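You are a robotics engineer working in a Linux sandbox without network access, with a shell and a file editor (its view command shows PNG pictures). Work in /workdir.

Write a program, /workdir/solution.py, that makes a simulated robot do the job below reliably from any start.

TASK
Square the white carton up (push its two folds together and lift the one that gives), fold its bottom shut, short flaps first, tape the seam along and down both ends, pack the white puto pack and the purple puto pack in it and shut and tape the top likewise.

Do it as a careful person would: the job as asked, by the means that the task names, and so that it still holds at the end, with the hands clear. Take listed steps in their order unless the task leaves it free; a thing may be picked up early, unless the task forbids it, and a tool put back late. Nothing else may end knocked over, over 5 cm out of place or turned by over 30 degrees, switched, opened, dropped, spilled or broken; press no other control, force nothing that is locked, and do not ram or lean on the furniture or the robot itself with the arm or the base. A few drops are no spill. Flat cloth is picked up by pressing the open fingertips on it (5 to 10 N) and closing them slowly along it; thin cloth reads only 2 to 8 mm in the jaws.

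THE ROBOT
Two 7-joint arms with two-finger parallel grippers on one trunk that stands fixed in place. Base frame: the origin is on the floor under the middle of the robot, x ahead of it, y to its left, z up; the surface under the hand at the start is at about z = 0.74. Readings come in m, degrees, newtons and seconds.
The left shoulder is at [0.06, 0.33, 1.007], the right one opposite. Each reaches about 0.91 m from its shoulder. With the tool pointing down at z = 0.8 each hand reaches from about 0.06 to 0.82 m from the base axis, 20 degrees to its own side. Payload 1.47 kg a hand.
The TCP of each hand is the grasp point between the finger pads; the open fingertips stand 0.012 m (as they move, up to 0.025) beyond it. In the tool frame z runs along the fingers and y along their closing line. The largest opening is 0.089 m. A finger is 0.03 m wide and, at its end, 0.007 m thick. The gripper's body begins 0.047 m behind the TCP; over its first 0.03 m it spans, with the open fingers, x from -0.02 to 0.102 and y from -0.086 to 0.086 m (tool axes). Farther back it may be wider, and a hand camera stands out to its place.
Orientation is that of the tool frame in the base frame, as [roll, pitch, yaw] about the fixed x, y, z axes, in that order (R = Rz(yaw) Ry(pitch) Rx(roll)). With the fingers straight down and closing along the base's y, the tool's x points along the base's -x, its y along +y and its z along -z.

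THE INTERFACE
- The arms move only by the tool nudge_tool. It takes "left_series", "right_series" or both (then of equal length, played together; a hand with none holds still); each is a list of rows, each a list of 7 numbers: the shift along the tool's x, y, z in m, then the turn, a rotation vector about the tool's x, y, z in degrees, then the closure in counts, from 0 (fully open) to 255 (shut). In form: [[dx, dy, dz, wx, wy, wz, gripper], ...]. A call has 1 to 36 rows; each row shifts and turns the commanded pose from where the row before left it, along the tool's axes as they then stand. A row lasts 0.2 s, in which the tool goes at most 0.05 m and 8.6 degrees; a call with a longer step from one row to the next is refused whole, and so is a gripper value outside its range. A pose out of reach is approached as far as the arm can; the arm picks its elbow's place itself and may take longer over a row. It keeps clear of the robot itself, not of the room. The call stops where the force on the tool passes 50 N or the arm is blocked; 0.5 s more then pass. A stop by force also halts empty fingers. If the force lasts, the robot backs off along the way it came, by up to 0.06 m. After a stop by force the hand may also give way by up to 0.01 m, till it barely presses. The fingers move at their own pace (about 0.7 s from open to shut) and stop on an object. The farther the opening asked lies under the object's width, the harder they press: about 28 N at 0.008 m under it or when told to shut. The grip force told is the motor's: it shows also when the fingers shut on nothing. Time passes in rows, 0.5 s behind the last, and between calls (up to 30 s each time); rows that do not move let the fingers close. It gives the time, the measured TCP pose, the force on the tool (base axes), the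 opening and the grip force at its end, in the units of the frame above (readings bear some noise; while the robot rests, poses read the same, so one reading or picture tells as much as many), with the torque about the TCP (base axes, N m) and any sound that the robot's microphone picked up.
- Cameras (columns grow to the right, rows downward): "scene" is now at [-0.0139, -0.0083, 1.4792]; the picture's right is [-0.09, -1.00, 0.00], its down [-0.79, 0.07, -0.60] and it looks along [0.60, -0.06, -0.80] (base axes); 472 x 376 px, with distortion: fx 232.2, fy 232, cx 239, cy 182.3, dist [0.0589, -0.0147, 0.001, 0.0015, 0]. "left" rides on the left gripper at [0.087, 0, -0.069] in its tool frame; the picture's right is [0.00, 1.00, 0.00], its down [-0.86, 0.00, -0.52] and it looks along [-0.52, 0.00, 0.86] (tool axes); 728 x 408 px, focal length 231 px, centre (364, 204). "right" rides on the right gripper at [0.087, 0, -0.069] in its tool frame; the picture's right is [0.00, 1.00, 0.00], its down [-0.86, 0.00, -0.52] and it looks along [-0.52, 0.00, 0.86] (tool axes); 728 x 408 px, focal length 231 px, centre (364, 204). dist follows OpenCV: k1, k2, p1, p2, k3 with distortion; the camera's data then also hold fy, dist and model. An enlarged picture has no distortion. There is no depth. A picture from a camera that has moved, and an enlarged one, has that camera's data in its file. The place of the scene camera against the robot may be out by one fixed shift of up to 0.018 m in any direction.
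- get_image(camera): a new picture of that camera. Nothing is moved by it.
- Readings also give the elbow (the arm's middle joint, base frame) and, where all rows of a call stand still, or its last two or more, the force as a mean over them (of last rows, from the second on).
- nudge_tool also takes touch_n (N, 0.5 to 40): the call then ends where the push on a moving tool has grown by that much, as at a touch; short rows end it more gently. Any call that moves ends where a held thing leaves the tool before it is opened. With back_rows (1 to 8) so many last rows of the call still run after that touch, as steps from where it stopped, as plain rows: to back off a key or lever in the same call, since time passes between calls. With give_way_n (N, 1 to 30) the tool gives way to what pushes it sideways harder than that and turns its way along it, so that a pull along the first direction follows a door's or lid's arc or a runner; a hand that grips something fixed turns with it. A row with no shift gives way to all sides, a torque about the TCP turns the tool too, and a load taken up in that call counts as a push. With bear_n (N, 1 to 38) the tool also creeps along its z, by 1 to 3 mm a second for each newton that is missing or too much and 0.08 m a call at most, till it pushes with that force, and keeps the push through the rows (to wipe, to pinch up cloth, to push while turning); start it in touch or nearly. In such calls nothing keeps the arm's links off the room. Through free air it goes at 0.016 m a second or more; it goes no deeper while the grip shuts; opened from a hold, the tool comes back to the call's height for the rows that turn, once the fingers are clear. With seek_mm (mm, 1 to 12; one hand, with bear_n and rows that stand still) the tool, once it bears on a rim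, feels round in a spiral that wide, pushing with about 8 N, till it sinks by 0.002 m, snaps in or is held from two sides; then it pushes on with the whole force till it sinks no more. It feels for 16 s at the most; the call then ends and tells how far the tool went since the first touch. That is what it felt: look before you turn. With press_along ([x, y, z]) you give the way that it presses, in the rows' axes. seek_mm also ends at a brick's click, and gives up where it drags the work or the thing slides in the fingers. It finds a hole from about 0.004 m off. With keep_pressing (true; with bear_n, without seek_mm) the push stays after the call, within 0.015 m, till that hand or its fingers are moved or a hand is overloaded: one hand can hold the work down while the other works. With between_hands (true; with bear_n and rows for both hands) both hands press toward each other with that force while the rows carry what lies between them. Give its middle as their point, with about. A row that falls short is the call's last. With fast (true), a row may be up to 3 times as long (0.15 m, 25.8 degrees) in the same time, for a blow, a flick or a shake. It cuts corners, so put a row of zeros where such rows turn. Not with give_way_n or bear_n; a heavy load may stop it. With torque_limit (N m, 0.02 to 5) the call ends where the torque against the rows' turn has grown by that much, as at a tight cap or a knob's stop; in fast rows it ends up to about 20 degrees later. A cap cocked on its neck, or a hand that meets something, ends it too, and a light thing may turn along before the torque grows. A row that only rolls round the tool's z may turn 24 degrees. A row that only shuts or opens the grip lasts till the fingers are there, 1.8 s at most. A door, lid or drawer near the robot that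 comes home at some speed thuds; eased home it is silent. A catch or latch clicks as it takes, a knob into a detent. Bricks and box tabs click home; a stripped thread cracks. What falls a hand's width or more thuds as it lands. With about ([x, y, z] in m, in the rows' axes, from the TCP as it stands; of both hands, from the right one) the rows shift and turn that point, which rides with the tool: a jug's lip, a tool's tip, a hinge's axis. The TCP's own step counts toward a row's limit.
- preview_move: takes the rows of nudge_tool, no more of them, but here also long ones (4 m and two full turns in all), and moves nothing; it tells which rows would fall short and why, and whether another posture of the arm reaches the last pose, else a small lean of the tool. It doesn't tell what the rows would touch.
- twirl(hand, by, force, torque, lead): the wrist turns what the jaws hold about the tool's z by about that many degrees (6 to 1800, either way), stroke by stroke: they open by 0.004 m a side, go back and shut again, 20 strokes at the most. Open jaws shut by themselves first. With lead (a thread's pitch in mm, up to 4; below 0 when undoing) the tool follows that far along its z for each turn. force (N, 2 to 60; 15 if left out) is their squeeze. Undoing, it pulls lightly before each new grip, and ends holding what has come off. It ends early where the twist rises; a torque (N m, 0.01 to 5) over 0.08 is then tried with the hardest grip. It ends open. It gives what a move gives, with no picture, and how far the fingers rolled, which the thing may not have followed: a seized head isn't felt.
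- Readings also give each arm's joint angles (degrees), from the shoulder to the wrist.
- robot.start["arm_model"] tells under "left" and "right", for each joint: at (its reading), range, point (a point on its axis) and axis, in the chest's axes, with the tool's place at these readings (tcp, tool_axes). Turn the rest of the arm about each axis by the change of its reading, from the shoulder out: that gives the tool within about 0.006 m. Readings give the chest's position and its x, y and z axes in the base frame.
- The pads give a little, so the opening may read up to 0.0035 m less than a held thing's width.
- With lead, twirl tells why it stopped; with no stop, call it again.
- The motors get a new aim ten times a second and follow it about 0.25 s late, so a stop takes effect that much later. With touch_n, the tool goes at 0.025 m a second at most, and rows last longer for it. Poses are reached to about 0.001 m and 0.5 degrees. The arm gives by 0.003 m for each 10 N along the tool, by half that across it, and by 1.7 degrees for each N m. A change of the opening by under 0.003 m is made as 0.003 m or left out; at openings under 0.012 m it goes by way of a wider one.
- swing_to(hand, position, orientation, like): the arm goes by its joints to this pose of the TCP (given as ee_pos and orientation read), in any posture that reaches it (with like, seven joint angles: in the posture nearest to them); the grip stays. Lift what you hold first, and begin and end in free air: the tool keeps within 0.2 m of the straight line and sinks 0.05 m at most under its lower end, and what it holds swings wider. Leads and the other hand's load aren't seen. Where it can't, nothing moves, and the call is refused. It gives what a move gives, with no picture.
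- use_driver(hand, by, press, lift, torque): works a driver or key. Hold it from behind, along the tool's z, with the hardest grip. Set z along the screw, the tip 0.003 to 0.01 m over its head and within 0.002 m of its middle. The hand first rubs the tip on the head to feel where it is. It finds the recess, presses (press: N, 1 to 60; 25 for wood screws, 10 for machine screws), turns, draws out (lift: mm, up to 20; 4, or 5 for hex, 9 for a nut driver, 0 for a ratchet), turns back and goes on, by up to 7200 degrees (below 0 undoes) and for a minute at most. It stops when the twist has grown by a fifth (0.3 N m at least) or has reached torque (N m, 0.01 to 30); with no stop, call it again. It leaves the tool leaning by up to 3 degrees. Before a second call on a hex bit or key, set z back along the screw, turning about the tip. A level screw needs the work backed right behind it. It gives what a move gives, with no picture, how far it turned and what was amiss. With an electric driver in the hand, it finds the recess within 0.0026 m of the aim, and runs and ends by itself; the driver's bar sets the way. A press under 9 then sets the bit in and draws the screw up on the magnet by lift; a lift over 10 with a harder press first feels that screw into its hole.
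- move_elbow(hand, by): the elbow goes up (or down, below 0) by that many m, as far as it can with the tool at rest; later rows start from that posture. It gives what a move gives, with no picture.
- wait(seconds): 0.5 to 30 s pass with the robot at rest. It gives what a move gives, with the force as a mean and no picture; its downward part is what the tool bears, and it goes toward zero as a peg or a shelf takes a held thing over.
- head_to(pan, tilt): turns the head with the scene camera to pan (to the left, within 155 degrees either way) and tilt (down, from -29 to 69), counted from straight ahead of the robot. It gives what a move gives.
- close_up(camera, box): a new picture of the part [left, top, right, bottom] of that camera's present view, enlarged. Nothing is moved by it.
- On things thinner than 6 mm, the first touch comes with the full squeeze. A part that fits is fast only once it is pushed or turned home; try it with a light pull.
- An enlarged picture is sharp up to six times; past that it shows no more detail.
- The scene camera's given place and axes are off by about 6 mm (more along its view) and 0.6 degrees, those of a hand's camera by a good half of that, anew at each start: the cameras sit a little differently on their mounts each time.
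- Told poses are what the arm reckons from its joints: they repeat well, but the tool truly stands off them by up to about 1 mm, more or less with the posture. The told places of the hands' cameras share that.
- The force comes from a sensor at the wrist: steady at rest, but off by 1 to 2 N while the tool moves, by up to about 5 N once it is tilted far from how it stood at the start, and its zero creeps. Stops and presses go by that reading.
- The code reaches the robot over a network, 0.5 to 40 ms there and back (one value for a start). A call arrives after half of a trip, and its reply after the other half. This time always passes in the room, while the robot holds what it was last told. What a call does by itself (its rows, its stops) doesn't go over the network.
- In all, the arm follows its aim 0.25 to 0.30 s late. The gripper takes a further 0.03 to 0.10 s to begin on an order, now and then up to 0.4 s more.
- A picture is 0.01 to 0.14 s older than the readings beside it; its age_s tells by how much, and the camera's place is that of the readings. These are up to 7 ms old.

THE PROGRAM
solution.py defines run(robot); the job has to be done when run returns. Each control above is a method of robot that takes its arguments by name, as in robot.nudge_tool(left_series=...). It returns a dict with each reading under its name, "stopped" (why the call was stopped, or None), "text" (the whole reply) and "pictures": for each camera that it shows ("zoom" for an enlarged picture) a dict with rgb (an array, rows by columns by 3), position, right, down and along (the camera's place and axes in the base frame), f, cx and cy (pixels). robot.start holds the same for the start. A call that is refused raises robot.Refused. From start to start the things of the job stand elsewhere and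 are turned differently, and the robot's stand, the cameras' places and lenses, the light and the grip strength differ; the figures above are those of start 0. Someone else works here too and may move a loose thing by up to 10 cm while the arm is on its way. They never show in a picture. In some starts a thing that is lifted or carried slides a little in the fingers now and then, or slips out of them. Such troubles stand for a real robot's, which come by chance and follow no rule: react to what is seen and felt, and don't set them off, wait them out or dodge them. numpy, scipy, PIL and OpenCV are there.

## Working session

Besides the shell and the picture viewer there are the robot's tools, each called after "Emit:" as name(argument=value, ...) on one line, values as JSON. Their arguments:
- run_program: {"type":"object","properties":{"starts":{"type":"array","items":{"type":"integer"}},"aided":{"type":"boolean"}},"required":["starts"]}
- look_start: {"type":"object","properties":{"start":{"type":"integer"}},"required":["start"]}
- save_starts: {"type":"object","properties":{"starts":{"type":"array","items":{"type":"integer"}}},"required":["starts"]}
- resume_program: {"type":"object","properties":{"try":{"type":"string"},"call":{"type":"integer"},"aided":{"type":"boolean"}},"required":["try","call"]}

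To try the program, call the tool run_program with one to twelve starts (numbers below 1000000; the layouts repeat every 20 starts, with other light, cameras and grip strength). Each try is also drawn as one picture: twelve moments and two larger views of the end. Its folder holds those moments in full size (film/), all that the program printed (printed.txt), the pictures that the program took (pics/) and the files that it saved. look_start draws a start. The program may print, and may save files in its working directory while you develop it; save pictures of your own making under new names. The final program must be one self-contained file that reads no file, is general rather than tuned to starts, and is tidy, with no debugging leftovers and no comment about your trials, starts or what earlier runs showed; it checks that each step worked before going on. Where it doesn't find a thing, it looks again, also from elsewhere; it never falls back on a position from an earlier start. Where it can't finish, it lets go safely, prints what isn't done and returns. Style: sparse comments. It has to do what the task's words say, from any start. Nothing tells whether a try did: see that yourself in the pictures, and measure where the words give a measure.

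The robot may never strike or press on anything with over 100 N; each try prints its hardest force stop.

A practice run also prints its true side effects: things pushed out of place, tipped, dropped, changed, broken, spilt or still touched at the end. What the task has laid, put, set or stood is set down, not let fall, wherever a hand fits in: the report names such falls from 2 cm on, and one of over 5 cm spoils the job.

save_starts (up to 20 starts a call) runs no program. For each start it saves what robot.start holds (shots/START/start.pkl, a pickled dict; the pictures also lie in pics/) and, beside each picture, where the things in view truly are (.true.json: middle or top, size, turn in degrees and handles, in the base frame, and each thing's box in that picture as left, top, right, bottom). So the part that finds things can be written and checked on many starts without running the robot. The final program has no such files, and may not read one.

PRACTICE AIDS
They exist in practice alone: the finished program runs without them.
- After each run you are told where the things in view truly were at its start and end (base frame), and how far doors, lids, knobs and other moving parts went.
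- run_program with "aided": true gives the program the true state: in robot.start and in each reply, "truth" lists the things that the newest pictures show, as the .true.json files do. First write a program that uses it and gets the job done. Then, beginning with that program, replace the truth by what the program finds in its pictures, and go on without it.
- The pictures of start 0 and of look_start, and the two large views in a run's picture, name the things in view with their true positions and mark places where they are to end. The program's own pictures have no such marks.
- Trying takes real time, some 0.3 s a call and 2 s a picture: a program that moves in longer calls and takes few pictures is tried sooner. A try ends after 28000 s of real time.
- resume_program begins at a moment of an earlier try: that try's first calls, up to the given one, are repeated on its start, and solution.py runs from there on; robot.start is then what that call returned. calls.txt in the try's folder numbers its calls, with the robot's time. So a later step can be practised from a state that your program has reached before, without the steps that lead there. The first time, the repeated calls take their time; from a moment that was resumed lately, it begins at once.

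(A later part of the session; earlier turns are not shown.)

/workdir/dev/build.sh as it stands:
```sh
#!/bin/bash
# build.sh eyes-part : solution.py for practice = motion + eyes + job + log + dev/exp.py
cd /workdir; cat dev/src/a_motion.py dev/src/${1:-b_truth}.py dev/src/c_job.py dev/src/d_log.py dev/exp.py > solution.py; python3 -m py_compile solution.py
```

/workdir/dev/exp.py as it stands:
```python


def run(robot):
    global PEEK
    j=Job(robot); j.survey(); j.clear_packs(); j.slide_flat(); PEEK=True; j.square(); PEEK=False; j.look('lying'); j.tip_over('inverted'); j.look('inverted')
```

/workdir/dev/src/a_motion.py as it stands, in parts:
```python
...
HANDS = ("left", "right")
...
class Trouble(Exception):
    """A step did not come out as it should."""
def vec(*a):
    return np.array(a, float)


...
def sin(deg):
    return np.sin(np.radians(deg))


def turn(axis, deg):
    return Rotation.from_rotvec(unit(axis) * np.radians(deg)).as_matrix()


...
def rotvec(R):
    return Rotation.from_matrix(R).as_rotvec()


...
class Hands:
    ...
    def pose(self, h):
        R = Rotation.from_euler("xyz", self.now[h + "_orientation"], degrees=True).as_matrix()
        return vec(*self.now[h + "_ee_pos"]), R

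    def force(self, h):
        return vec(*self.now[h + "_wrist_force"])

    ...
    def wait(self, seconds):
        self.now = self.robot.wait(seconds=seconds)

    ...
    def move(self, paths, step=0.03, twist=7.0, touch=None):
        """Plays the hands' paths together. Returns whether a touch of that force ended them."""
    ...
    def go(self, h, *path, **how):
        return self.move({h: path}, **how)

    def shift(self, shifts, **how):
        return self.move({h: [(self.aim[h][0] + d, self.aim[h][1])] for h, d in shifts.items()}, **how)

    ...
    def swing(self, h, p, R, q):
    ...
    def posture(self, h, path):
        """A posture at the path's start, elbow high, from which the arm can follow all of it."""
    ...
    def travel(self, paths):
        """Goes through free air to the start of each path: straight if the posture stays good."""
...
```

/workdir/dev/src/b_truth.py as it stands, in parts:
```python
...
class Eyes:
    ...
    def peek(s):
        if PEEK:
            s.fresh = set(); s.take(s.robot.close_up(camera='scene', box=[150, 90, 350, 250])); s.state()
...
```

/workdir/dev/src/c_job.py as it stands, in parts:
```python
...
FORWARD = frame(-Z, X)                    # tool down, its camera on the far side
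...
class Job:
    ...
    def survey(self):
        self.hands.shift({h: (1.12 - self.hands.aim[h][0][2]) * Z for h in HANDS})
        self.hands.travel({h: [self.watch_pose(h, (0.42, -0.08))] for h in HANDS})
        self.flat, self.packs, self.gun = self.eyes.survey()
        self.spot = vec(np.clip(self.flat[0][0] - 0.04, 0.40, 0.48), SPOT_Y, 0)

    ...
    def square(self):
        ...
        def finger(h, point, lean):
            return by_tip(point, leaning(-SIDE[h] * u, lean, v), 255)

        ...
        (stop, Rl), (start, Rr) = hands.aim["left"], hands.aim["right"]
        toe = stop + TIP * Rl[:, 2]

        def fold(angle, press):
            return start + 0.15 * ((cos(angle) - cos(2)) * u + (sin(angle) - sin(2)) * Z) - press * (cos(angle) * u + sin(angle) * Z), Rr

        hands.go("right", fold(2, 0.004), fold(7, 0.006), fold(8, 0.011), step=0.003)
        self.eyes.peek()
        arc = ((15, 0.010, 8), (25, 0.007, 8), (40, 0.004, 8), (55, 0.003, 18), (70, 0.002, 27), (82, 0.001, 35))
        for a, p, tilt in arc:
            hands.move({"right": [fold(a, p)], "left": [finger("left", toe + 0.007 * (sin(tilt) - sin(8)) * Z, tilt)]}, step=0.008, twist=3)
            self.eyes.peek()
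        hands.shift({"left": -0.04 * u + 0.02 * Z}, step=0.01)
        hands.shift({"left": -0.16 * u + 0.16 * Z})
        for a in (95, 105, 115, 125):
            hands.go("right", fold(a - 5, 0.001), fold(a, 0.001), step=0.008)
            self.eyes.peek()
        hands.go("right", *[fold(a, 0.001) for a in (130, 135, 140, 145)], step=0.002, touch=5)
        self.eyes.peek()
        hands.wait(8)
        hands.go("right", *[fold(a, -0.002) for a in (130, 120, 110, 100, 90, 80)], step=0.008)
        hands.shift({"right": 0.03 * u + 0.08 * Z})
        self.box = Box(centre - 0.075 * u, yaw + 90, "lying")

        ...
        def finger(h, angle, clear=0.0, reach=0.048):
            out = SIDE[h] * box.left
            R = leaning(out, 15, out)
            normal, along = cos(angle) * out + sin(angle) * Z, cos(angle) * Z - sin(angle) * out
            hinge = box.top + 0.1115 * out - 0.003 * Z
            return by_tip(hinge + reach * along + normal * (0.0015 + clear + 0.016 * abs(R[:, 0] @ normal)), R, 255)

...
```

Emit:
run_program(starts=[6,13], aided=true)

```text
start 6: the program crashed; ended at 115 s after 72 calls; force stops 0; side effects: none; picture: runs/037_start6/film.png
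truly, at the start (base frame, m): white carton middle [0.516, -0.015, 0.741], turned -90.0 degrees; white puto pack middle [0.546, 0.17, 0.762], turned -2.0 degrees; white carton inside top [0.471, -0.015, 0.818], turned -90.0 degrees; purple puto pack middle [0.616, 0.321, 0.762], turned -161.0 degrees; white carton back bottom flap middle [0.428, -0.165, 0.75], turned to 0.0 degrees (shut 90.0, open 0.0); white carton back wall middle [0.516, -0.165, 0.75], turned to 178.0 degrees (shut 90.0, open 0.0); white carton front bottom flap middle [0.428, -0.015, 0.741], turned to 0.0 degrees (shut 90.0, open 0.0); white carton back top flap middle [0.604, -0.165, 0.75], turned to 0.0 degrees (shut 90.0, open 0.0); white carton left bottom flap middle [0.431, 0.02, 0.748], turned to 0.0 degrees (shut 90.0, open 0.0); white carton left wall middle [0.516, 0.02, 0.748], turned to 2.0 degrees (shut 90.0, open 0.0); white carton front top flap middle [0.604, -0.015, 0.741], turned to 0.0 degrees (shut 90.0, open 0.0); white carton left top flap middle [0.601, 0.02, 0.748], turned to 0.0 degrees (shut 90.0, open 0.0); red tape gun middle [0.54, -0.416, 0.769], turned 10.0 degrees
truly, at the end (base frame, m): white carton middle [0.477, 0.107, 0.741], turned -90.0 degrees; white puto pack middle [0.447, 0.42, 0.762], turned 0.0 degrees; white carton inside top [0.432, 0.107, 0.818], turned -90.0 degrees; purple puto pack middle [0.447, 0.56, 0.762], turned -180.0 degrees; white carton back wall middle [0.478, -0.035, 0.791], turned to 161.9 degrees (shut 90.0, open 0.0); white carton left wall middle [0.477, 0.147, 0.768], turned to 18.1 degrees (shut 90.0, open 0.0); white carton right wall middle [0.478, -0.074, 0.765], turned to 18.1 degrees (shut 90.0, open 0.0); white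 carton left bottom flap middle [0.392, 0.146, 0.768], turned to 0.0 degrees (shut 90.0, open 0.0); white carton right bottom flap middle [0.393, -0.075, 0.765], turned to -0.0 degrees (shut 90.0, open 0.0); white carton back bottom flap middle [0.39, -0.035, 0.791], turned to 0.0 degrees (shut 90.0, open 0.0); white carton left top flap middle [0.561, 0.147, 0.768], turned to 0.0 degrees (shut 90.0, open 0.0); white carton right top flap middle [0.562, -0.074, 0.765], turned to -0.0 degrees (shut 90.0, open 0.0); white carton back top flap middle [0.565, -0.035, 0.791], turned to 0.0 degrees (shut 90.0, open 0.0); white carton front bottom flap middle [0.389, 0.107, 0.742], turned to 0.0 degrees (shut 90.0, open 0.0); white carton front top flap middle [0.565, 0.108, 0.742], turned to 0.2 degrees (shut 90.0, open 0.0); red tape gun middle [0.54, -0.416, 0.769], turned 10.0 degrees
truly, parts that move: white carton back bottom flap turns from 90 (shut) to 0 (open) degrees: 0 at the start, 0 to 0 on the way, 0 at the end; white carton back wall turns from 90 (shut) to 0 (open) degrees: 178 at the start, 97.6 to 178 on the way, 161.9 at the end; white carton front bottom flap turns from 90 (shut) to 0 (open) degrees: 0 at the start, 0 to 0 on the way, 0 at the end; white carton back top flap turns from 90 (shut) to 0 (open) degrees: 0 at the start, 0 to 0 on the way, 0 at the end; white carton left bottom flap turns from 90 (shut) to 0 (open) degrees: 0 at the start, 0 to 0 on the way, 0 at the end; white carton left wall turns from 90 (shut) to 0 (open) degrees: 2 at the start, 2 to 82.5 on the way, 18.1 at the end; white carton front top flap turns from 90 (shut) to 0 (open) degrees: 0 at the start, 0 to 0.2 on the way, 0.2 at the end; white carton left top flap turns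 from 90 (shut) to 0 (open) degrees: 0 at the start, 0 to 0 on the way, 0 at the end
are:412 r[0.477 -0.168 0.887] F[-0.4 -4.3 3.2] e[1 -2 1] l[0.477 0.163 0.765] F[0.5 5.2 -0.8] e[1 4 -0]  
     T lw=54 rw=54 [0.477, 0.039, 0.741] -90.0 0
74 square:412 r[0.477 -0.133 0.906] F[0.4 -2.4 2.8] e[1 -1 2] l[0.477 0.166 0.765] F[0.3 2.5 -0.8] e[1 3 0]  
     T lw=70 rw=70 [0.477, 0.038, 0.741] -90.0 0
75 square:412 r[0.477 -0.103 0.914] F[0.8 -1.9 2.7] l[0.477 0.168 0.764] F[0.1 2 -0.7] e[0 2 0]  
     T lw=82 rw=82 [0.477, 0.036, 0.741] -90.0 0
77 square:414 l[0.476 0.207 0.784] F[0.4 0.3 -0.4]  
79 square:415 l[0.476 0.367 0.945] F[0.9 -0.4 -0.8]  
80 square:417 r[0.476 -0.069 0.914] F[0 0.2 -0.2]  
     T lw=24 rw=24 [0.477, 0.107, 0.741] -90.0 0
82 square:417 r[0.476 -0.043 0.909] F[0.1 0.2 0.2]  
     T lw=24 rw=24 [0.477, 0.107, 0.741] -90.0 0
83 square:417 r[0.476 -0.019 0.9 ] F[0 0.3 -0.2]  
     T lw=24 rw=24 [0.477, 0.107, 0.741] -90.0 0
85 square:417 r[0.476 0.004 0.887] F[-0.1 0.2 -0.1]  
     T lw=24 rw=24 [0.477, 0.107, 0.741] -90.0 0
91 square:419 r[0.476 0.041 0.85 ] F[0.1 0 -0.1]  
     T lw=24 rw=24 [0.477, 0.107, 0.741] -90.0 0
105 square:422 r[0.477 -0.108 0.915] F[-0.1 0.3 -0.2]  
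106 square:423 r[0.476 -0.138 0.994] F[-0.1 0 -0.4]  
109 look:319 l[0.476 0.296 1.08 ] F[0.3 0.2 -0.5] q[-39 -15 30 112 22 83 78] r[0.477 -0.225 1.079] F[-0.4 0.2 -0.4] q[-2 -12 7 112 17 78 92]  
     T lw=24 rw=24 [0.477, 0.107, 0.741] -90.0 0
     box [0.477 0.038 0.774] 0.3
110 tip_over:448 l[0.477 0.3 1.08 ] F[0.2 -0.2 -0.3] q[-39 -14 30 112 22 83 77] r[0.477 -0.221 1.08 ] F[-0.2 -0.2 -0.4] q[-2 -12 7 112 17 78 92]  
113 tip_over:450 l[0.472 0.197 0.834] F[0.4 -0.2 -0.5] r[0.474 -0.118 0.833] F[-0.1 -0.4 -1 ]  
115 tip_over:451 l[0.473 0.167 0.833] F[0.4 -0.7 -0.9] e[1 2 0] r[0.473 -0.088 0.833] F[-0.5 -0.4 -0.9]  
Traceback (most recent call last):
  File "solution.py", line 652, in run
    j=Job(robot); j.survey(); j.clear_packs(); j.slide_flat(); PEEK=True; j.square(); PEEK=False; j.look('lying'); j.tip_over('inverted'); j.look('inverted')
                                                                                                                   ~~~~~~~~~~^^^^^^^^^^^^
  File "solution.py", line 452, in tip_over
    raise Trouble("the carton isn't between the hands")
<run_path>.Trouble: the carton isn't between the hands

start 13: the program crashed; ended at 121 s after 72 calls; force stops 0; side effects: none; picture: runs/037_start13/film.png
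truly, at the start (base frame, m): white carton middle [0.435, -0.069, 0.741], turned -116.0 degrees; white puto pack middle [0.494, 0.134, 0.762], turned -14.0 degrees; white carton inside top [0.395, -0.049, 0.818], turned -116.0 degrees; purple puto pack middle [0.536, 0.291, 0.762], turned -27.0 degrees; white carton back top flap middle [0.447, -0.242, 0.75], turned to 0.0 degrees (shut 90.0, open 0.0); white carton back wall middle [0.368, -0.203, 0.75], turned to 178.0 degrees (shut 90.0, open 0.0); white carton front top flap middle [0.514, -0.108, 0.741], turned to 0.0 degrees (shut 90.0, open 0.0); red tape gun middle [0.498, -0.4, 0.769], turned 14.0 degrees; white carton left top flap middle [0.526, -0.075, 0.748], turned to 0.0 degrees (shut 90.0, open 0.0); white carton left wall middle [0.451, -0.037, 0.748], turned to 2.0 degrees (shut 90.0, open 0.0); white carton back bottom flap middle [0.289, -0.164, 0.75], turned to 0.0 degrees (shut 90.0, open 0.0); white carton front bottom flap middle [0.356, -0.03, 0.741], turned to 0.0 degrees (shut 90.0, open 0.0); white carton left bottom flap middle [0.375, 0.0, 0.748], turned to 0.0 degrees (shut 90.0, open 0.0); carton leaflet middle [0.823, -0.116, 0.873], turned -105.0 degrees; steamer cloth middle [0.772, 0.415, 0.767], its own corners [[0.694, 0.468, 0.743], [0.661, 0.364, 0.742], [0.806, 0.344, 0.74], [0.8, 0.553, 0.787]], 25% lying open
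truly, at the end (base frame, m): white carton middle [0.4, 0.103, 0.741], turned -90.0 degrees; white puto pack middle [0.371, 0.42, 0.762], turned 0.0 degrees; white carton inside top [0.356, 0.103, 0.818], turned -90.0 degrees; purple puto pack middle [0.371, 0.56, 0.762], turned 0.0 degrees; white carton back wall middle [0.401, -0.039, 0.791], turned to 162.1 degrees (shut 90.0, open 0.0); white carton left wall middle [0.4, 0.143, 0.768], turned to 17.9 degrees (shut 90.0, open 0.0); white carton right wall middle [0.401, -0.079, 0.765], turned to 17.9 degrees (shut 90.0, open 0.0); white carton left bottom flap middle [0.316, 0.142, 0.768], turned to 0.0 degrees (shut 90.0, open 0.0); white carton right bottom flap middle [0.316, -0.079, 0.765], turned to -0.0 degrees (shut 90.0, open 0.0); white carton back bottom flap middle [0.313, -0.039, 0.791], turned to 0.0 degrees (shut 90.0, open 0.0); white carton right top flap middle [0.485, -0.078, 0.765], turned to -0.0 degrees (shut 90.0, open 0.0); white carton left top flap middle [0.485, 0.143, 0.768], turned to 0.0 degrees (shut 90.0, open 0.0); white carton back top flap middle [0.489, -0.039, 0.791], turned to 0.0 degrees (shut 90.0, open 0.0); white carton front bottom flap middle [0.313, 0.103, 0.741], turned to -0.0 degrees (shut 90.0, open 0.0); white carton front top flap middle [0.488, 0.104, 0.742], turned to 0.0 degrees (shut 90.0, open 0.0); red tape gun middle [0.498, -0.4, 0.769], turned 14.0 degrees
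truly, parts that move: white carton back top flap turns from 90 (shut) to 0 (open) degrees: 0 at the start, 0 to 0 on the way, 0 at the end; white carton back wall turns from 90 (shut) to 0 (open) degrees: 178 at the start, 97.9 to 178 on the way, 162.1 at the end; white carton front top flap turns from 90 (shut) to 0 (open) degrees: 0 at the start, 0 to 0.1 on the way, 0 at the end; white carton left top flap turns from 90 (shut) to 0 (open) degrees: 0 at the start, 0 to 0 on the way, 0 at the end; white carton left wall turns from 90 (shut) to 0 (open) degrees: 2 at the start, 2 to 82.1 on the way, 17.9 at the end; white carton back bottom flap turns from 90 (shut) to 0 (open) degrees: 0 at the start, 0 to 0 on the way, 0 at the end; white carton front bottom flap turns from 90 (shut) to 0 (open) degrees: 0 at the start, 0 to 0 on the way, -0 at the end; white carton left bottom flap turns from 90 (shut) to 0 (open) degrees: 0 at the start, 0 to 0 on the way, 0 at the end
 
     T lw=39 rw=39 [0.401, 0.038, 0.741] -90.0 0
77 square:412 r[0.4 -0.17 0.887] F[0.2 -4 3.1] e[1 -2 2] l[0.4 0.162 0.765] F[0 3.2 -1.6] e[0 3 -0]  
     T lw=54 rw=54 [0.401, 0.037, 0.742] -90.0 0
78 square:412 r[0.401 -0.134 0.907] F[-0.9 -3.1 4.2] e[1 -0 2] l[0.4 0.164 0.765] F[-0.3 1.8 -0.2]  
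     T lw=70 rw=70 [0.401, 0.036, 0.741] -90.0 0
80 square:412 r[0.401 -0.105 0.914] F[-0.5 -1.7 2.4] l[0.4 0.167 0.764] F[-0.3 1.7 0.3]  
     T lw=82 rw=82 [0.4, 0.035, 0.741] -90.0 0
81 square:414 l[0.399 0.207 0.784] F[-0.2 0 0.3]  
83 square:415 l[0.399 0.367 0.945] F[-0.2 -0.6 0.1] e[-1 2 1]  
85 square:417 r[0.4 -0.071 0.914] F[0.2 0 -0.4]  
     T lw=24 rw=24 [0.4, 0.103, 0.741] -90.0 0
86 square:417 r[0.401 -0.044 0.91 ] F[0.4 0.3 -0.2]  
     T lw=24 rw=24 [0.4, 0.103, 0.741] -90.0 0
88 square:417 r[0.4 -0.021 0.901] F[0.4 -0.1 -0.1]  
     T lw=24 rw=24 [0.4, 0.103, 0.741] -90.0 0
89 square:417 r[0.401 0.002 0.888] F[0.3 0.4 -0.3]  
     T lw=24 rw=24 [0.4, 0.103, 0.741] -90.0 0
95 square:419 r[0.401 0.039 0.851] F[0.3 0.3 -0.1]  
     T lw=24 rw=24 [0.4, 0.103, 0.741] -90.0 0
109 square:422 r[0.4 -0.11 0.915] F[0.4 0.2 -0.3]  
110 square:423 r[0.4 -0.14 0.995] F[0.5 0.7 -0.8]  
114 look:319 l[0.4 0.296 1.08 ] F[-0.2 0.2 -0.7] q[-32 -29 20 124 24 87 74] r[0.4 -0.225 1.08 ] F[0.6 0.5 -0.2] q[-9 -27 13 125 21 82 89]  
     T lw=24 rw=24 [0.4, 0.103, 0.741] -90.0 0
     box [0.401 0.034 0.773] 0.3
116 tip_over:448 l[0.4 0.295 1.08 ] F[-0.3 0.1 -0.3] q[-32 -29 20 124 24 87 74] r[0.4 -0.226 1.08 ] F[0.5 0.2 -0.5] q[-9 -27 13 125 21 82 89]  
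119 tip_over:450 l[0.395 0.192 0.832] F[-0.5 -0.1 -0.3] r[0.397 -0.122 0.832] F[0.5 -0.1 -0.1]  
121 tip_over:451 l[0.395 0.162 0.833] F[-0.3 0 -0.5] r[0.397 -0.093 0.833] F[0.5 0 -0.3]  
Traceback (most recent call last):
  File "solution.py", line 652, in run
    j=Job(robot); j.survey(); j.clear_packs(); j.slide_flat(); PEEK=True; j.square(); PEEK=False; j.look('lying'); j.tip_over('inverted'); j.look('inverted')
                                                                                                                   ~~~~~~~~~~^^^^^^^^^^^^
  File "solution.py", line 452, in tip_over
    raise Trouble("the carton isn't between the hands")
<run_path>.Trouble: the carton isn't between the hands
```

```bash
cd /workdir; ls runs/014_start6 runs/013_start6; cut -c1-170 runs/014_start6/printed.txt | tail -50; echo; sed -n '/square:393/,$p' runs/037_start6/printed.txt | cut -c1-150 | head -5; grep -A14 'square:40[0-9]' runs/037_start6/printed.txt | head -30 | cut -c1-150
```

```text
runs/013_start6:
calls.txt
film
film.png
pics
printed.txt
solution.py

runs/014_start6:
calls.txt
film
film.png
pics
printed.txt
solution.py
38.0  l[0.515 0.115 0.768] F[ 0.9 -0.1 -0.8] ERR[-2. -6.  0.] 1  
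40.3  l[0.45  0.296 1.   ] F[-0.3  0.4 -0.1] ERR[-0. -4. -0.] 1  
     lw=87 [0.518, -0.042, 0.741] -89.0 0 
42.1 100 r[ 0.519 -0.135  0.913] F[1.4 0.7 9.3] ERR[-1.  2. -1.] 0  
     lw=101 [0.518, -0.042, 0.741] -89.0 0 
43.8 115 r[ 0.516 -0.099  0.896] F[-0.1 -0.4 -0.1] ERR[-4. -0. -8.] 1  
     lw=114 [0.517, -0.034, 0.741] -90.0 0 
45.5 130 r[ 0.516 -0.066  0.876] F[-0.2 -0.4  0.5] ERR[-4.  0. -8.] 1  
     lw=128 [0.518, -0.03, 0.741] -90.0 0 
47.3 145 r[ 0.52  -0.043  0.861] F[-3.8 -8.1 21.2] ERR[ 0. -3.  4.] 0  
     lw=135 [0.521, -0.018, 0.741] -90.0 0 
48.8 160 r[ 0.525 -0.033  0.859] F[-0.2  0.5  0.9] ERR[  6. -11.  36.] 1 row 5 (right hand): the force on the tool passed its limit at 59 N (the readings 
     lw=135 [0.527, -0.002, 0.741] -90.0 0 
50.3 170 r[ 0.532 -0.026  0.854] F[-0.6 -0.5  2.3] ERR[ 13. -11.  56.] 2 row 6 (right hand): the force on the tool passed its limit at 64 N (the readings 
     lw=135 [0.532, 0.01, 0.741] -90.0 0 
     lw=135 [0.532, 0.01, 0.741] -90.0 0 
51.5  r[ 0.532 -0.027  0.852] F[-0.4 -0.4  0.2] ERR[-0. -1. 28.] 0 row 3 (right hand): touch 
     lw=135 [0.531, 0.012, 0.741] -90.0 0 
53.1 160 r[ 0.534 -0.025  0.845] F[-0.1 -0.2  0.6] ERR[15. -1. 16.] 1 row 6 (right hand): the force on the tool passed its limit at 54 N (the readings 
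     lw=135 [0.532, 0.02, 0.741] -90.0 0 
54.8 145 r[ 0.52 -0.05  0.87] F[-0.1 -0.4 -0.5]  
     lw=116 [0.531, 0.024, 0.741] -91.0 0 
56.6 130 r[ 0.519 -0.082  0.897] F[-0.1 -0.4 -0.1]  
     lw=100 [0.531, 0.024, 0.741] -91.0 0 
58.3 115 r[ 0.518 -0.118  0.912] F[ 0.1  0.  -0.2]  
     lw=91 [0.531, 0.024, 0.741] -91.0 0 
60.1 100 r[ 0.519 -0.157  0.917] F[ 0.2  0.2 -0.2]  
     lw=91 [0.531, 0.024, 0.741] -91.0 0 
61.8 85 r[ 0.518 -0.196  0.911] F[-0.1  0.  -0.3]  
     lw=91 [0.531, 0.024, 0.741] -91.0 0 
63.6 70 r[ 0.518 -0.233  0.895] F[ 0.  -0.1 -0.2]  
     lw=91 [0.531, 0.024, 0.741] -91.0 0 
64.5  r[ 0.518 -0.282  0.945] F[-0.2  0.5 -0.4]  
     lw=91 [0.531, 0.024, 0.741] -91.0 0 
     lw=91 [0.531, 0.024, 0.741] -91.0 0 

64 square:400 r[0.476 -0.232 0.77 ] F[0.1 -0.8 -0.1] row 11 (right hand): touch 
67 square:408 r[0.477 -0.225 0.783] F[0 -9.3 -0.1] e[1 -5 -2]  
     T lw=2 rw=2 [0.477, 0.044, 0.745] -90.0 2
68 square:412 r[0.477 -0.223 0.801] F[0 -8.7 0.1] e[1 -5 -1] l[0.477 0.162 0.765] F[-0.8 10 2.2] e[1 7 0]  
     T lw=8 rw=8 [0.477, 0.044, 0.746] -90.0 2
69 square:412 r[0.477 -0.215 0.825] F[0.3 -6.2 0.8] e[0 -4 -1] l[0.477 0.161 0.765] F[0 7.3 0.3] e[0 6 -0]  
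     T lw=23 rw=23 [0.477, 0.042, 0.741] -90.0 0
71 square:412 r[0.477 -0.197 0.859] F[-0.3 -5.2 2 ] e[1 -3 0] l[0.477 0.16 0.766] F[-0.2 6.8 1.5] e[1 5 1]  
     T lw=39 rw=39 [0.477, 0.04, 0.741] -90.0 0
72 square:412 r[0.477 -0.168 0.887] F[-0.4 -4.3 3.2] e[1 -2 1] l[0.477 0.163 0.765] F[0.5 5.2 -0.8] e[1 4 -0]  
     T lw=54 rw=54 [0.477, 0.039, 0.741] -90.0 0
74 square:412 r[0.477 -0.133 0.906] F[0.4 -2.4 2.8] e[1 -1 2] l[0.477 0.166 0.765] F[0.3 2.5 -0.8] e[1 3 0]  
     T lw=70 rw=70 [0.477, 0.038, 0.741] -90.0 0
75 square:412 r[0.477 -0.103 0.914] F[0.8 -1.9 2.7] l[0.477 0.168 0.764] F[0.1 2 -0.7] e[0 2 0]  
     T lw=82 rw=82 [0.477, 0.036, 0.741] -90.0 0
77 square:414 l[0.476 0.207 0.784] F[0.4 0.3 -0.4]  
```

```bash
cd /workdir; sed -n '/^def run/,$p' runs/014_start6/solution.py;  sed -n '/^def run/,$p' runs/012_start6/solution.py; cut -c1-170 runs/012_start6/printed.txt | tail -30
```

```text
def run(robot):
    b=Bot(robot)
    u=-Y; v=X
    b.by('left',0.03*Y); b.go('left',[0.45,0.3,1.0],frame(-Z,X)); b.pic('scene'); b.state()
    p0=b.cmd['right'][0]; a0=np.radians(87)
    def arc(t): r=np.radians(t); return p0+0.15*((np.cos(r)-np.cos(a0))*u+(np.sin(r)-np.sin(a0))*Z)+0.003*Z*min(1,(t-87)/20)+0.004*Z*np.clip((t-110)/40,0,1)
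    prev=87
    for th in (100,115,130,145,160,170):
        b.play({'right':[(arc(t),None) for t in np.linspace(prev,th,4)[1:]]},v=0.01,tag=str(th)); b.state(); prev=th
    b.pic('scene',[150,110,350,270]); b.state()
    b.by('right',-0.03*Z,touch_n=8,v=0.004); b.state()
    for th in (160,145,130,115,100,85,70):
        b.play({'right':[(arc(t)+0.02*V(0,-np.sin(np.radians(t)),-np.cos(np.radians(t)))*min(1,(170-t)/30),None) for t in np.linspace(prev,th,4)[1:]]},v=0.01,tag=str(th)); b.state(); prev=th
    b.by('right',V(0,-0.05,0.05)); b.state()
    robot.wait(seconds=20)
    b.pic('scene',[150,110,350,270]); b.state()
def run(robot):
    b=Bot(robot)
    c=V(0.516,-0.015,TABLE); u=-Y; v=X
    lean=lambda s,a:frame(-Z*np.cos(np.radians(a))+s*u*np.sin(np.radians(a)),v)
    tip=lambda p,R:(p-R[:,2]*0.0245,R,255)
    A=c-0.111*u; B=c+0.262*u
    LL,LR,HR=8,10,0.0055
    b.play({'left':[tip(A-0.014*u+0.15*Z,lean(1,LL)),tip(A-0.014*u+0.012*Z,lean(1,LL))],'right':[tip(B+0.016*u+0.15*Z,lean(-1,LR)),tip(B+0.016*u+0.014*Z,lean(-1,LR))]})
    b.pic('scene')
    b.by('left',-0.03*Z,touch_n=3,v=0.004)
    b.by('right',-0.03*Z,touch_n=3,v=0.004); b.by('right',HR*Z)
    b.by('left',0.009*u,v=0.004)
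    b.by('right',-0.03*u,touch_n=5,v=0.004); b.state()
    b.by('right',-0.004*u); b.state()
    b.by('right',0.012*Z); b.state()
    for i in range(9):
        b.by('right',-0.004*u+0.001*Z); print(b.force('left'),end=''); b.state()
        if b.truth['white carton left wall']['now']>5: break
18.5  l[0.516 0.112 0.775] F[ 0.2  0.1 -0.6] r[ 0.516 -0.297  0.779] F[-0.2  0.1  0. ]  
20.0  l[0.516 0.112 0.765] F[ 0.2  0.  -0.4] ERR[-0. -1. 19.] 0 row 5 (left hand): touch 
21.7  r[ 0.516 -0.296  0.764] F[-0.3 -0.1  0.7] ERR[-0.  1. 16.] 0 row 6 (right hand): touch 
23.2  r[ 0.516 -0.298  0.77 ] F[-0.3  0.  -0.1]  
24.4  l[0.516 0.104 0.765] F[0.  0.6 0.2]  
26.4  r[ 0.517 -0.282  0.77 ] F[ 0.  -0.7 -0.1] ERR[  1. -15.   0.] 0 row 7 (right hand): touch 
     lw=2 None None None ?
27.2  r[ 0.516 -0.28   0.77 ] F[ 0.1 -4.6  0.1] ERR[-1. -2.  0.] 0  
     lw=2 None None None ?
28.0  r[ 0.516 -0.279  0.781] F[-0.2 -3.3 -0.4] ERR[-1. -2. -1.] 0  
     lw=2 None None None ?
28.7  r[ 0.516 -0.278  0.783] F[ 0.1 -5.6 -0.4] ERR[-1. -4. -1.] 0  
[-0.2  5.1  0.5]     lw=2 None None None ?
29.5  r[ 0.516 -0.275  0.784] F[-0.1 -8.6  0.1] ERR[-1. -5. -1.] 0  
[0.  7.8 0.9]     lw=2 None None None ?
30.2  r[ 0.516 -0.272  0.785] F[  0.2 -10.4   0.3] ERR[-1. -7. -0.] 0  
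[0.1 9.7 1.6]     lw=8 None None None ?
```

```bash
cd /workdir; python3 - <<'E'
p='dev/src/c_job.py'; s=open(p).read()
a=s.index('        arc = ((15, 0.010, 8)'); b=s.index('        hands.go("right", *[fold(a, 0.001) for a in (130')
s=s[:a]+'''        arc = ((15, 0.010, 8), (25, 0.007, 8), (40, 0.004, 8), (55, 0.003, 18), (70, 0.002, 27), (82, 0.002, 35), (92, 0.002, 41))
        hands.move({"right": [fold(a, press) for a, press, _ in arc],
                    "left": [finger("left", toe + 0.008 * (sin(tilt) - sin(8)) * Z, tilt) for *_, tilt in arc]}, step=0.008, twist=3)
        self.eyes.peek()
        press = 0.002
        while hands.force("right")[2] < 7:
            press += 0.001
            if press > 0.012:
                raise Trouble("the carton's fold slipped off the finger")
            hands.go("right", fold(92, press))
        hands.shift({"left": -0.04 * u + 0.02 * Z}, step=0.01)
        self.eyes.peek()
        hands.shift({"left": -0.14 * u + 0.16 * Z})
        for a in (100, 110, 120):
            hands.go("right", fold(a - 4, press), fold(a, press), step=0.008)
            self.eyes.peek()
'''+s[b:].replace("fold(a, 0.001) for a in (130, 135, 140, 145)","fold(a, press) for a in (125, 130, 135, 140, 145)")
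open(p,'w').write(s)
E
dev/build.sh; sed -n 36,42p runs/037_start6/calls.txt; sed -n 36,42p runs/037_start13/calls.txt; grep -n 'slide_flat' runs/037_start13/printed.txt | cut -c1-200
```

```text
36 64.2 s nudge_tool
37 66.6 s nudge_tool
38 66.6 s close_up
39 67.8 s nudge_tool
40 67.8 s close_up
41 69.1 s nudge_tool
42 69.1 s close_up
36 68.4 s nudge_tool
37 70.7 s nudge_tool
38 70.8 s close_up
39 71.9 s nudge_tool
40 72.0 s close_up
41 73.3 s nudge_tool
42 73.3 s close_up
18:46 slide_flat:374 l[0.497 0.054 0.964] F[-0.2 0.3 0.3] q[27 9 5 106 -1 65 -84] r[0.305 -0.329 0.964] F[0.5 0.2 0.1] q[-16 -49 13 156 11 73 106]  
19:48 slide_flat:375 l[0.496 0.055 0.775] F[-0.1 0.1 0 ] r[0.306 -0.328 0.776] F[0.1 0.3 0 ]  
20:49 slide_flat:376 l[0.496 0.055 0.765] F[0 0.1 0.2] r[0.306 -0.329 0.765] F[0.2 0.1 0 ]  
21:51 slide_flat:377 l[0.49 0.043 0.765] F[0.5 0.6 0.1] r[0.311 -0.316 0.765] F[-0.2 -0.7 0.2] row 9 (right hand): touch 
22:55 slide_flat:380 l[0.399 0.159 0.764] F[0.2 3.7 0.5] e[-1 1 -1] r[0.401 -0.241 0.766] F[0 -3.3 0 ] e[1 -2 1]  
23:57 slide_flat:381 l[0.399 0.175 0.884] F[-0.2 0.1 -0.3] r[0.4 -0.254 0.884] F[0.1 -0.1 -0.5]  
70:    j=Job(robot); j.survey(); j.clear_packs(); j.slide_flat(); PEEK=True; j.square(); PEEK=False; j.look('lying'); j.tip_over('inverted'); j.look('inverted')
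```

Emit:
run_program(starts=[6,14], aided=true)

```text
start 6: the program ran to its end; ended at 127 s after 73 calls; force stops 0; side effects: none; picture: runs/038_start6/film.png
truly, at the start (base frame, m): white carton middle [0.516, -0.015, 0.741], turned -90.0 degrees; white puto pack middle [0.546, 0.17, 0.762], turned -2.0 degrees; white carton inside top [0.471, -0.015, 0.818], turned -90.0 degrees; purple puto pack middle [0.616, 0.321, 0.762], turned -161.0 degrees; white carton back bottom flap middle [0.428, -0.165, 0.75], turned to 0.0 degrees (shut 90.0, open 0.0); white carton back wall middle [0.516, -0.165, 0.75], turned to 178.0 degrees (shut 90.0, open 0.0); white carton front bottom flap middle [0.428, -0.015, 0.741], turned to 0.0 degrees (shut 90.0, open 0.0); white carton back top flap middle [0.604, -0.165, 0.75], turned to 0.0 degrees (shut 90.0, open 0.0); white carton left bottom flap middle [0.431, 0.02, 0.748], turned to 0.0 degrees (shut 90.0, open 0.0); white carton left wall middle [0.516, 0.02, 0.748], turned to 2.0 degrees (shut 90.0, open 0.0); white carton front top flap middle [0.604, -0.015, 0.741], turned to 0.0 degrees (shut 90.0, open 0.0); white carton left top flap middle [0.601, 0.02, 0.748], turned to 0.0 degrees (shut 90.0, open 0.0); red tape gun middle [0.54, -0.416, 0.769], turned 10.0 degrees
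truly, at the end (base frame, m): white carton middle [0.399, -0.111, 0.865], turned -89.0 degrees; white puto pack middle [0.447, 0.42, 0.762], turned 0.0 degrees; white carton inside top [0.475, -0.11, 0.91], turned -89.0 degrees; purple puto pack middle [0.446, 0.56, 0.762], turned -180.0 degrees; white carton left bottom flap middle [0.474, 0.001, 0.95], turned to -0.0 degrees (shut 90.0, open 0.0); white carton right bottom flap middle [0.476, -0.223, 0.95], turned to -0.0 degrees (shut 90.0, open 0.0); white carton left wall middle [0.474, 0.001, 0.865], turned to 89.0 degrees (shut 90.0, open 0.0); white carton right wall middle [0.477, -0.223, 0.865], turned to 89.0 degrees (shut 90.0, open 0.0); white carton back bottom flap middle [0.552, -0.111, 0.953], turned to 0.0 degrees (shut 90.0, open 0.0); white carton front bottom flap middle [0.399, -0.111, 0.953], turned to 0.0 degrees (shut 90.0, open 0.0); red tape gun middle [0.54, -0.416, 0.769], turned 10.0 degrees; white carton left top flap middle [0.474, 0.001, 0.781], turned to -0.0 degrees (shut 90.0, open 0.0); white carton right top flap middle [0.476, -0.223, 0.781], turned to -0.0 degrees (shut 90.0, open 0.0); white carton back wall middle [0.552, -0.111, 0.865], turned to 91.0 degrees (shut 90.0, open 0.0); white carton back top flap middle [0.551, -0.111, 0.778], turned to 1.4 degrees (shut 90.0, open 0.0); white carton front top flap middle [0.399, -0.111, 0.778], turned to 0.2 degrees (shut 90.0, open 0.0)
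truly, parts that move: white carton back bottom flap turns from 90 (shut) to 0 (open) degrees: 0 at the start, 0 to 0 on the way, 0 at the end; white carton back wall turns from 90 (shut) to 0 (open) degrees: 178 at the start, 45 to 178 on the way, 91 at the end; white carton front bottom flap turns from 90 (shut) to 0 (open) degrees: 0 at the start, 0 to 0 on the way, 0 at the end; white carton back top flap turns from 90 (shut) to 0 (open) degrees: 0 at the start, 0 to 1.5 on the way, 1.4 at the end; white carton left bottom flap turns from 90 (shut) to 0 (open) degrees: 0 at the start, 0 to 0 on the way, -0 at the end; white carton left wall turns from 90 (shut) to 0 (open) degrees: 2 at the start, 2 to 135 on the way, 89 at the end; white carton front top flap turns from 90 (shut) to 0 (open) degrees: 0 at the start, 0 to 0.2 on the way, 0.2 at the end; white carton left top flap turns from 90 (shut) to 0 (open) degrees: 0 at the start, 0 to 0 on the way, -0 at the end
  
     T lw=3 rw=3 [0.477, 0.044, 0.745] -90.0 2
74 square:411 r[0.476 -0.077 0.916] F[0.8 -1.4 2.8] e[0 -1 3] l[0.475 0.169 0.764] F[0.7 0.4 -0.9]  
     T lw=93 rw=93 [0.476, 0.035, 0.741] -90.0 0
74 square:419 r[0.476 -0.076 0.915] F[0.7 -1 4.2] e[0 0 3]  
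75 square:419 r[0.476 -0.076 0.915] F[-0.4 -0.6 5.9] e[0 0 4]  
76 square:419 r[0.476 -0.075 0.915] F[-1.1 -0.7 7.7] e[0 1 5]  
78 square:420 l[0.474 0.21 0.783] F[0.6 -0.4 -0.8] e[-1 2 -0]  
     T lw=94 rw=94 [0.476, 0.035, 0.741] -90.0 0
80 square:422 l[0.475 0.35 0.945] F[0.6 0 -0.3] e[-1 2 1]  
81 square:424 r[0.476 -0.055 0.913] F[-0.7 0.2 6.1] e[0 2 5]  
     T lw=102 rw=102 [0.476, 0.035, 0.741] -90.0 0
82 square:424 r[0.475 -0.032 0.903] F[-0.3 -0.1 2 ]  
     T lw=108 rw=108 [0.477, 0.046, 0.741] -90.0 0
84 square:424 r[0.475 -0.009 0.892] F[-0.3 0.2 1.2]  
     T lw=117 rw=117 [0.477, 0.049, 0.741] -90.0 0
90 square:426 r[0.475 0.029 0.861] F[0 -0.2 0.9] row 31 (right hand): touch 
     T lw=135 rw=135 [0.478, 0.057, 0.741] -90.0 0
104 square:429 r[0.476 -0.108 0.916] F[0.1 0 -0.5]  
106 square:430 r[0.476 -0.138 0.995] F[0.1 0.2 -0.6]  
108 look:319 l[0.476 0.296 1.08 ] F[0.5 -0.2 -0.6] q[-40 -14 32 112 22 84 78] r[0.477 -0.225 1.08 ] F[-0.2 0 -0.4] q[-2 -12 7 112 17 78 92]  
     T lw=93 rw=93 [0.478, 0.058, 0.741] -90.0 0
     box [0.477 0.062 0.818] 0.3
110 tip_over:455 l[0.477 0.323 1.081] F[0.4 0.2 -0.3] q[-41 -13 29 111 21 84 75] r[0.478 -0.198 1.081] F[-0.3 -0.1 0 ] q[-0 -11 9 112 17 78 95]  
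112 tip_over:457 l[0.472 0.22 0.833] F[0.4 -0.7 -0.4] r[0.474 -0.094 0.833] F[-0.6 -0.4 -0.6]  
115 tip_over:458 l[0.473 0.202 0.833] F[0.6 -0.1 -0.7] r[0.473 -0.077 0.833] F[-0.5 -0.6 -0.8] row 8 (left hand): touch 
115 tip_over:460 l[0.473 0.202 0.833] F[0.8 4.1 -0.8] e[-0 3 0] r[0.474 -0.077 0.833] F[-1 -5.3 0.6] e[1 -3 0]  
121 tip_over:462 l[0.491 0.03 0.878] F[-0.2 5.3 -1 ] e[0 3 0] r[0.492 -0.249 0.879] F[-0.4 -5.4 -1.1] e[1 -3 0]  
122 tip_over:464 l[0.491 0.029 0.873] F[0.1 2.2 -1.3] r[0.492 -0.25 0.874] F[-0.5 -2.3 -1.1] row 5 (left hand): touch 
123 tip_over:465 l[0.491 0.039 0.873] F[0.3 -0.4 -1 ] e[-0 -2 0] r[0.492 -0.261 0.874] F[-0.7 0.2 -0.8]  
125 tip_over:466 l[0.491 0.079 1.013] F[0.3 0.1 -1.1] r[0.492 -0.301 1.014] F[-0.8 0.3 -1 ]  
127 look:319 l[0.475 0.148 1.08 ] F[0.2 0.1 -0.3] e[-1 -2 -0] q[-16 -10 30 110 20 77 99] r[0.475 -0.369 1.081] F[-0.1 -0.1 -0.3] q[-2 -10 -10 109 13 84 76]  
     T lw=89 rw=89 [0.399, -0.111, 0.865] -89.0 90
     box [ 0.475 -0.111  0.865] 1.0

start 14: the program crashed; ended at 59 s after 30 calls; force stops 1, the hardest at 50 N; side effects: cake carton is still touched; cake carton right is still touched; cake carton left bottom is still touched; cake carton front bottom is still touched; cake carton front top is still touched; picture: runs/038_start14/film.png
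truly, at the start (base frame, m): white puto pack middle [0.502, -0.014, 0.762], turned -31.0 degrees; white carton inside top [0.319, -0.3, 0.818], turned -16.0 degrees; purple puto pack middle [0.389, 0.118, 0.762], turned -1.0 degrees; white carton front top flap middle [0.356, -0.173, 0.741], turned to 0.0 degrees (shut 90.0, open 0.0); white carton back top flap middle [0.5, -0.214, 0.75], turned to 0.0 degrees (shut 90.0, open 0.0); white carton left top flap middle [0.322, -0.166, 0.748], turned to 0.0 degrees (shut 90.0, open 0.0); white carton back bottom flap middle [0.451, -0.383, 0.75], turned to 0.0 degrees (shut 90.0, open 0.0); red tape gun middle [0.384, -0.612, 0.769], turned 16.0 degrees; carton leaflet middle [0.761, -0.111, 0.873], turned -102.0 degrees; white carton front bottom flap middle [0.307, -0.341, 0.741], turned to 0.0 degrees (shut 90.0, open 0.0); white carton left bottom flap middle [0.275, -0.328, 0.748], turned to 0.0 degrees (shut 90.0, open 0.0); white carton back wall middle [0.476, -0.299, 0.75], turned to 178.0 degrees (shut 90.0, open 0.0); white carton left wall middle [0.298, -0.247, 0.748], turned to 2.0 degrees (shut 90.0, open 0.0); steamer cloth middle [0.722, 0.265, 0.767], its own corners [[0.644, 0.318, 0.743], [0.611, 0.214, 0.742], [0.756, 0.194, 0.74], [0.75, 0.403, 0.787]], 25% lying open
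truly, at the end (base frame, m): white puto pack middle [0.368, 0.42, 0.762], turned 0.0 degrees; white carton inside top [0.24, -0.296, 0.818], turned 1.0 degrees; purple puto pack middle [0.371, 0.56, 0.762], turned 0.0 degrees; white carton right wall middle [0.425, -0.249, 0.745], turned to 2.0 degrees (shut 90.0, open 0.0); white carton back wall middle [0.39, -0.25, 0.751], turned to 178.0 degrees (shut 90.0, open 0.0); white carton back top flap middle [0.389, -0.162, 0.751], turned to 0.0 degrees (shut 90.0, open 0.0); white carton right bottom flap middle [0.426, -0.334, 0.745], turned to -0.0 degrees (shut 90.0, open 0.0); white carton back bottom flap middle [0.391, -0.338, 0.751], turned to 0.0 degrees (shut 90.0, open 0.0); white carton front top flap middle [0.239, -0.163, 0.742], turned to 0.0 degrees (shut 90.0, open 0.0); white carton front bottom flap middle [0.241, -0.339, 0.742], turned to 0.0 degrees (shut 90.0, open 0.0); carton leaflet middle [0.768, -0.054, 0.873], turned -106.0 degrees; white carton left wall middle [0.205, -0.252, 0.748], turned to 2.0 degrees (shut 90.0, open 0.0); white carton left top flap middle [0.204, -0.167, 0.748], turned to 0.0 degrees (shut 90.0, open 0.0); white carton left bottom flap middle [0.206, -0.336, 0.747], turned to 0.4 degrees (shut 90.0, open 0.0); red tape gun middle [0.384, -0.612, 0.769], turned 16.0 degrees
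truly, parts that move: white carton front top flap turns from 90 (shut) to 0 (open) degrees: 0 at the start, 0 to 0 on the way, 0 at the end; white carton back top flap turns from 90 (shut) to 0 (open) degrees: 0 at the start, 0 to 0 on the way, 0 at the end; white carton left top flap turns from 90 (shut) to 0 (open) degrees: 0 at the start, 0 to 0 on the way, 0 at the end; white carton back bottom flap turns from 90 (shut) to 0 (open) degrees: 0 at the start, 0 to 0 on the way, 0 at the end; white carton front bottom flap turns from 90 (shut) to 0 (open) degrees: 0 at the start, 0 to 0 on the way, 0 at the end; white carton left bottom flap turns from 90 (shut) to 0 (open) degrees: 0 at the start, 0 to 0.4 on the way, 0.4 at the end; white carton back wall turns from 90 (shut) to 0 (open) degrees: 178 at the start, 178 to 178 on the way, 178 at the end; white carton left wall turns from 90 (shut) to 0 (open) degrees: 2 at the start, 2 to 2 on the way, 2 at the end
 0.2]  
22 clear_packs:353 l[0.371 0.56 0.776] F[-0.2 0.2 -1.5]  
23 clear_packs:354 l[0.37 0.56 0.771] F[0.2 0.1 -0.1] row 4 (left hand): touch 
24 clear_packs:355 l[0.37 0.56 0.771] F[-0.1 0.2 0.3]  
26 clear_packs:356 l[0.37 0.56 0.911] F[0.2 -0.1 -0.2]  
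29 take_pack:337 l[0.505 -0.014 0.941] F[-0.3 0.5 0.5] e[3 0 1] q[30 19 8 97 -3 64 9]  
31 take_pack:342 l[0.504 -0.014 0.772] F[0 0 0.1] e[2 -0 1]  
32 take_pack:343 l[0.504 -0.014 0.772] F[-1 0.5 4.2] e[2 0 1]  
37 clear_packs:353 l[0.37 0.42 0.777] F[0 -0.1 -1.5]  
39 clear_packs:354 l[0.37 0.42 0.768] F[0 0.4 -1 ] row 4 (left hand): touch 
40 clear_packs:355 l[0.37 0.42 0.768] F[0 0.3 0.1]  
42 clear_packs:356 l[0.369 0.42 0.909] F[-0.2 0.6 -0.2]  
47 slide_flat:374 l[0.203 -0.21 0.962] F[-0.1 0.6 -0.1] e[4 8 -3] q[40 22 41 95 -16 69 70] r[0.61 -0.338 0.964] F[-0.2 0.2 0.3] q[-31 18 35 98 -12 68 23]  
49 slide_flat:375 l[0.205 -0.209 0.774] F[0.2 0.2 0 ] e[6 9 -2] r[0.609 -0.338 0.776] F[-0.6 0.2 -0.1]  
50 slide_flat:376 l[0.205 -0.209 0.765] F[-0.5 2.2 5.1] e[6 9 -1] r[0.609 -0.338 0.765] F[-0.3 0.3 0.2]  
51 slide_flat:377 l[0.206 -0.21 0.765] F[1.1 -0.7 2.3] r[0.607 -0.338 0.765] F[-0.2 0.4 -0.2] row 3 (left hand): touch 
59 slide_flat:380 l[0.289 0.138 0.764] F[-1.3 0 2.2] r[0.511 -0.216 0.769] F[1.2 0.9 -0.2] row 12 (left hand): the force on the tool passed its limit at 50 N (the readings are from  
Traceback (most recent call last):
  File "solution.py", line 659, in run
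    j=Job(robot); j.survey(); j.clear_packs(); j.slide_flat(); PEEK=True; j.square(); PEEK=False; j.look('lying'); j.tip_over('inverted'); j.look('inverted')
                                               ~~~~~~~~~~~~^^
  File "solution.py", line 380, in slide_flat
    hands.move({h: [at(h, s, half, 0.0012) for s in stages] for h in HANDS}, step=0.015, twist=4)
    ~~~~~~~~~~^^^^^^^^^^^^^^^^^^^^^^^^^^^^^^^^^^^^^^^^^^^^^^^^^^^^^^^^^^^^^^^^^^^^^^^^^^^^^^^^^^^
  File "solution.py", line 637, in w
    return fn(self, *a, **k)
  File "solution.py", line 182, in move
    raise Trouble(stopped or f"the {short[0]} arm fell short of its aim")
<run_path>.Trouble: stopped in row 12 (left hand): the force on the tool passed its limit at 50 N (the readings are from after the stop); the commanded pose is now the measured one
```

```bash
cd /workdir; cat > dev/exp.py <<'E'


def run(robot):
    j=Job(robot); H=j.hands
    def err(tag):
        for h in HANDS[:1]:
            p,R=H.pose(h); print('   ',tag,((p-H.aim[h][0])*1000).round(1),np.degrees(rotvec(R@H.aim[h][1].T)).round(2))
    j.survey(); err('survey')
    r=robot.preview_move(left_series=[[0,0,0,0,0,0,0]]); print({k:v for k,v in r.items() if k!='pictures'})
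    r=robot.preview_move(left_series=[[0,0,-2,0,0,0,0]]); print(r['text'])
    print(H.now['left_orientation'],H.now['left_ee_pos'])
    P=vec(.40,.45,.9)
    H.travel({'left':[(P,FORWARD,255)]}); err('travel')
    H.wait(1); err('wait')
    H.go('left',(P-.125*Z,FORWARD)); err('down')
    H.go('left',(P-.15*Z,FORWARD),touch=3,step=.002); err('touch'); print(H.now['text'][:600])
    H.wait(1); err('wait')
    H.shift({'left':.2*Z}); err('up')
    H.shift({'left':-.45*Y}); err('across')
    H.shift({'left':.45*Y}); err('back')
    H.go('left',(H.aim['left'][0],turn(Z,80)@H.aim['left'][1])); err('turn')
    H.shift({'left':-.45*Y}); err('across')
    H.shift({'left':.45*Y}); err('back')
    H.swing('left',P,FORWARD,H.posture('left',[(P,FORWARD)])[1]); err('swing')
    H.shift({'left':-.45*Y}); err('across')
    H.shift({'left':.45*Y}); err('back')
E
dev/build.sh
```

```text
(no output)
```

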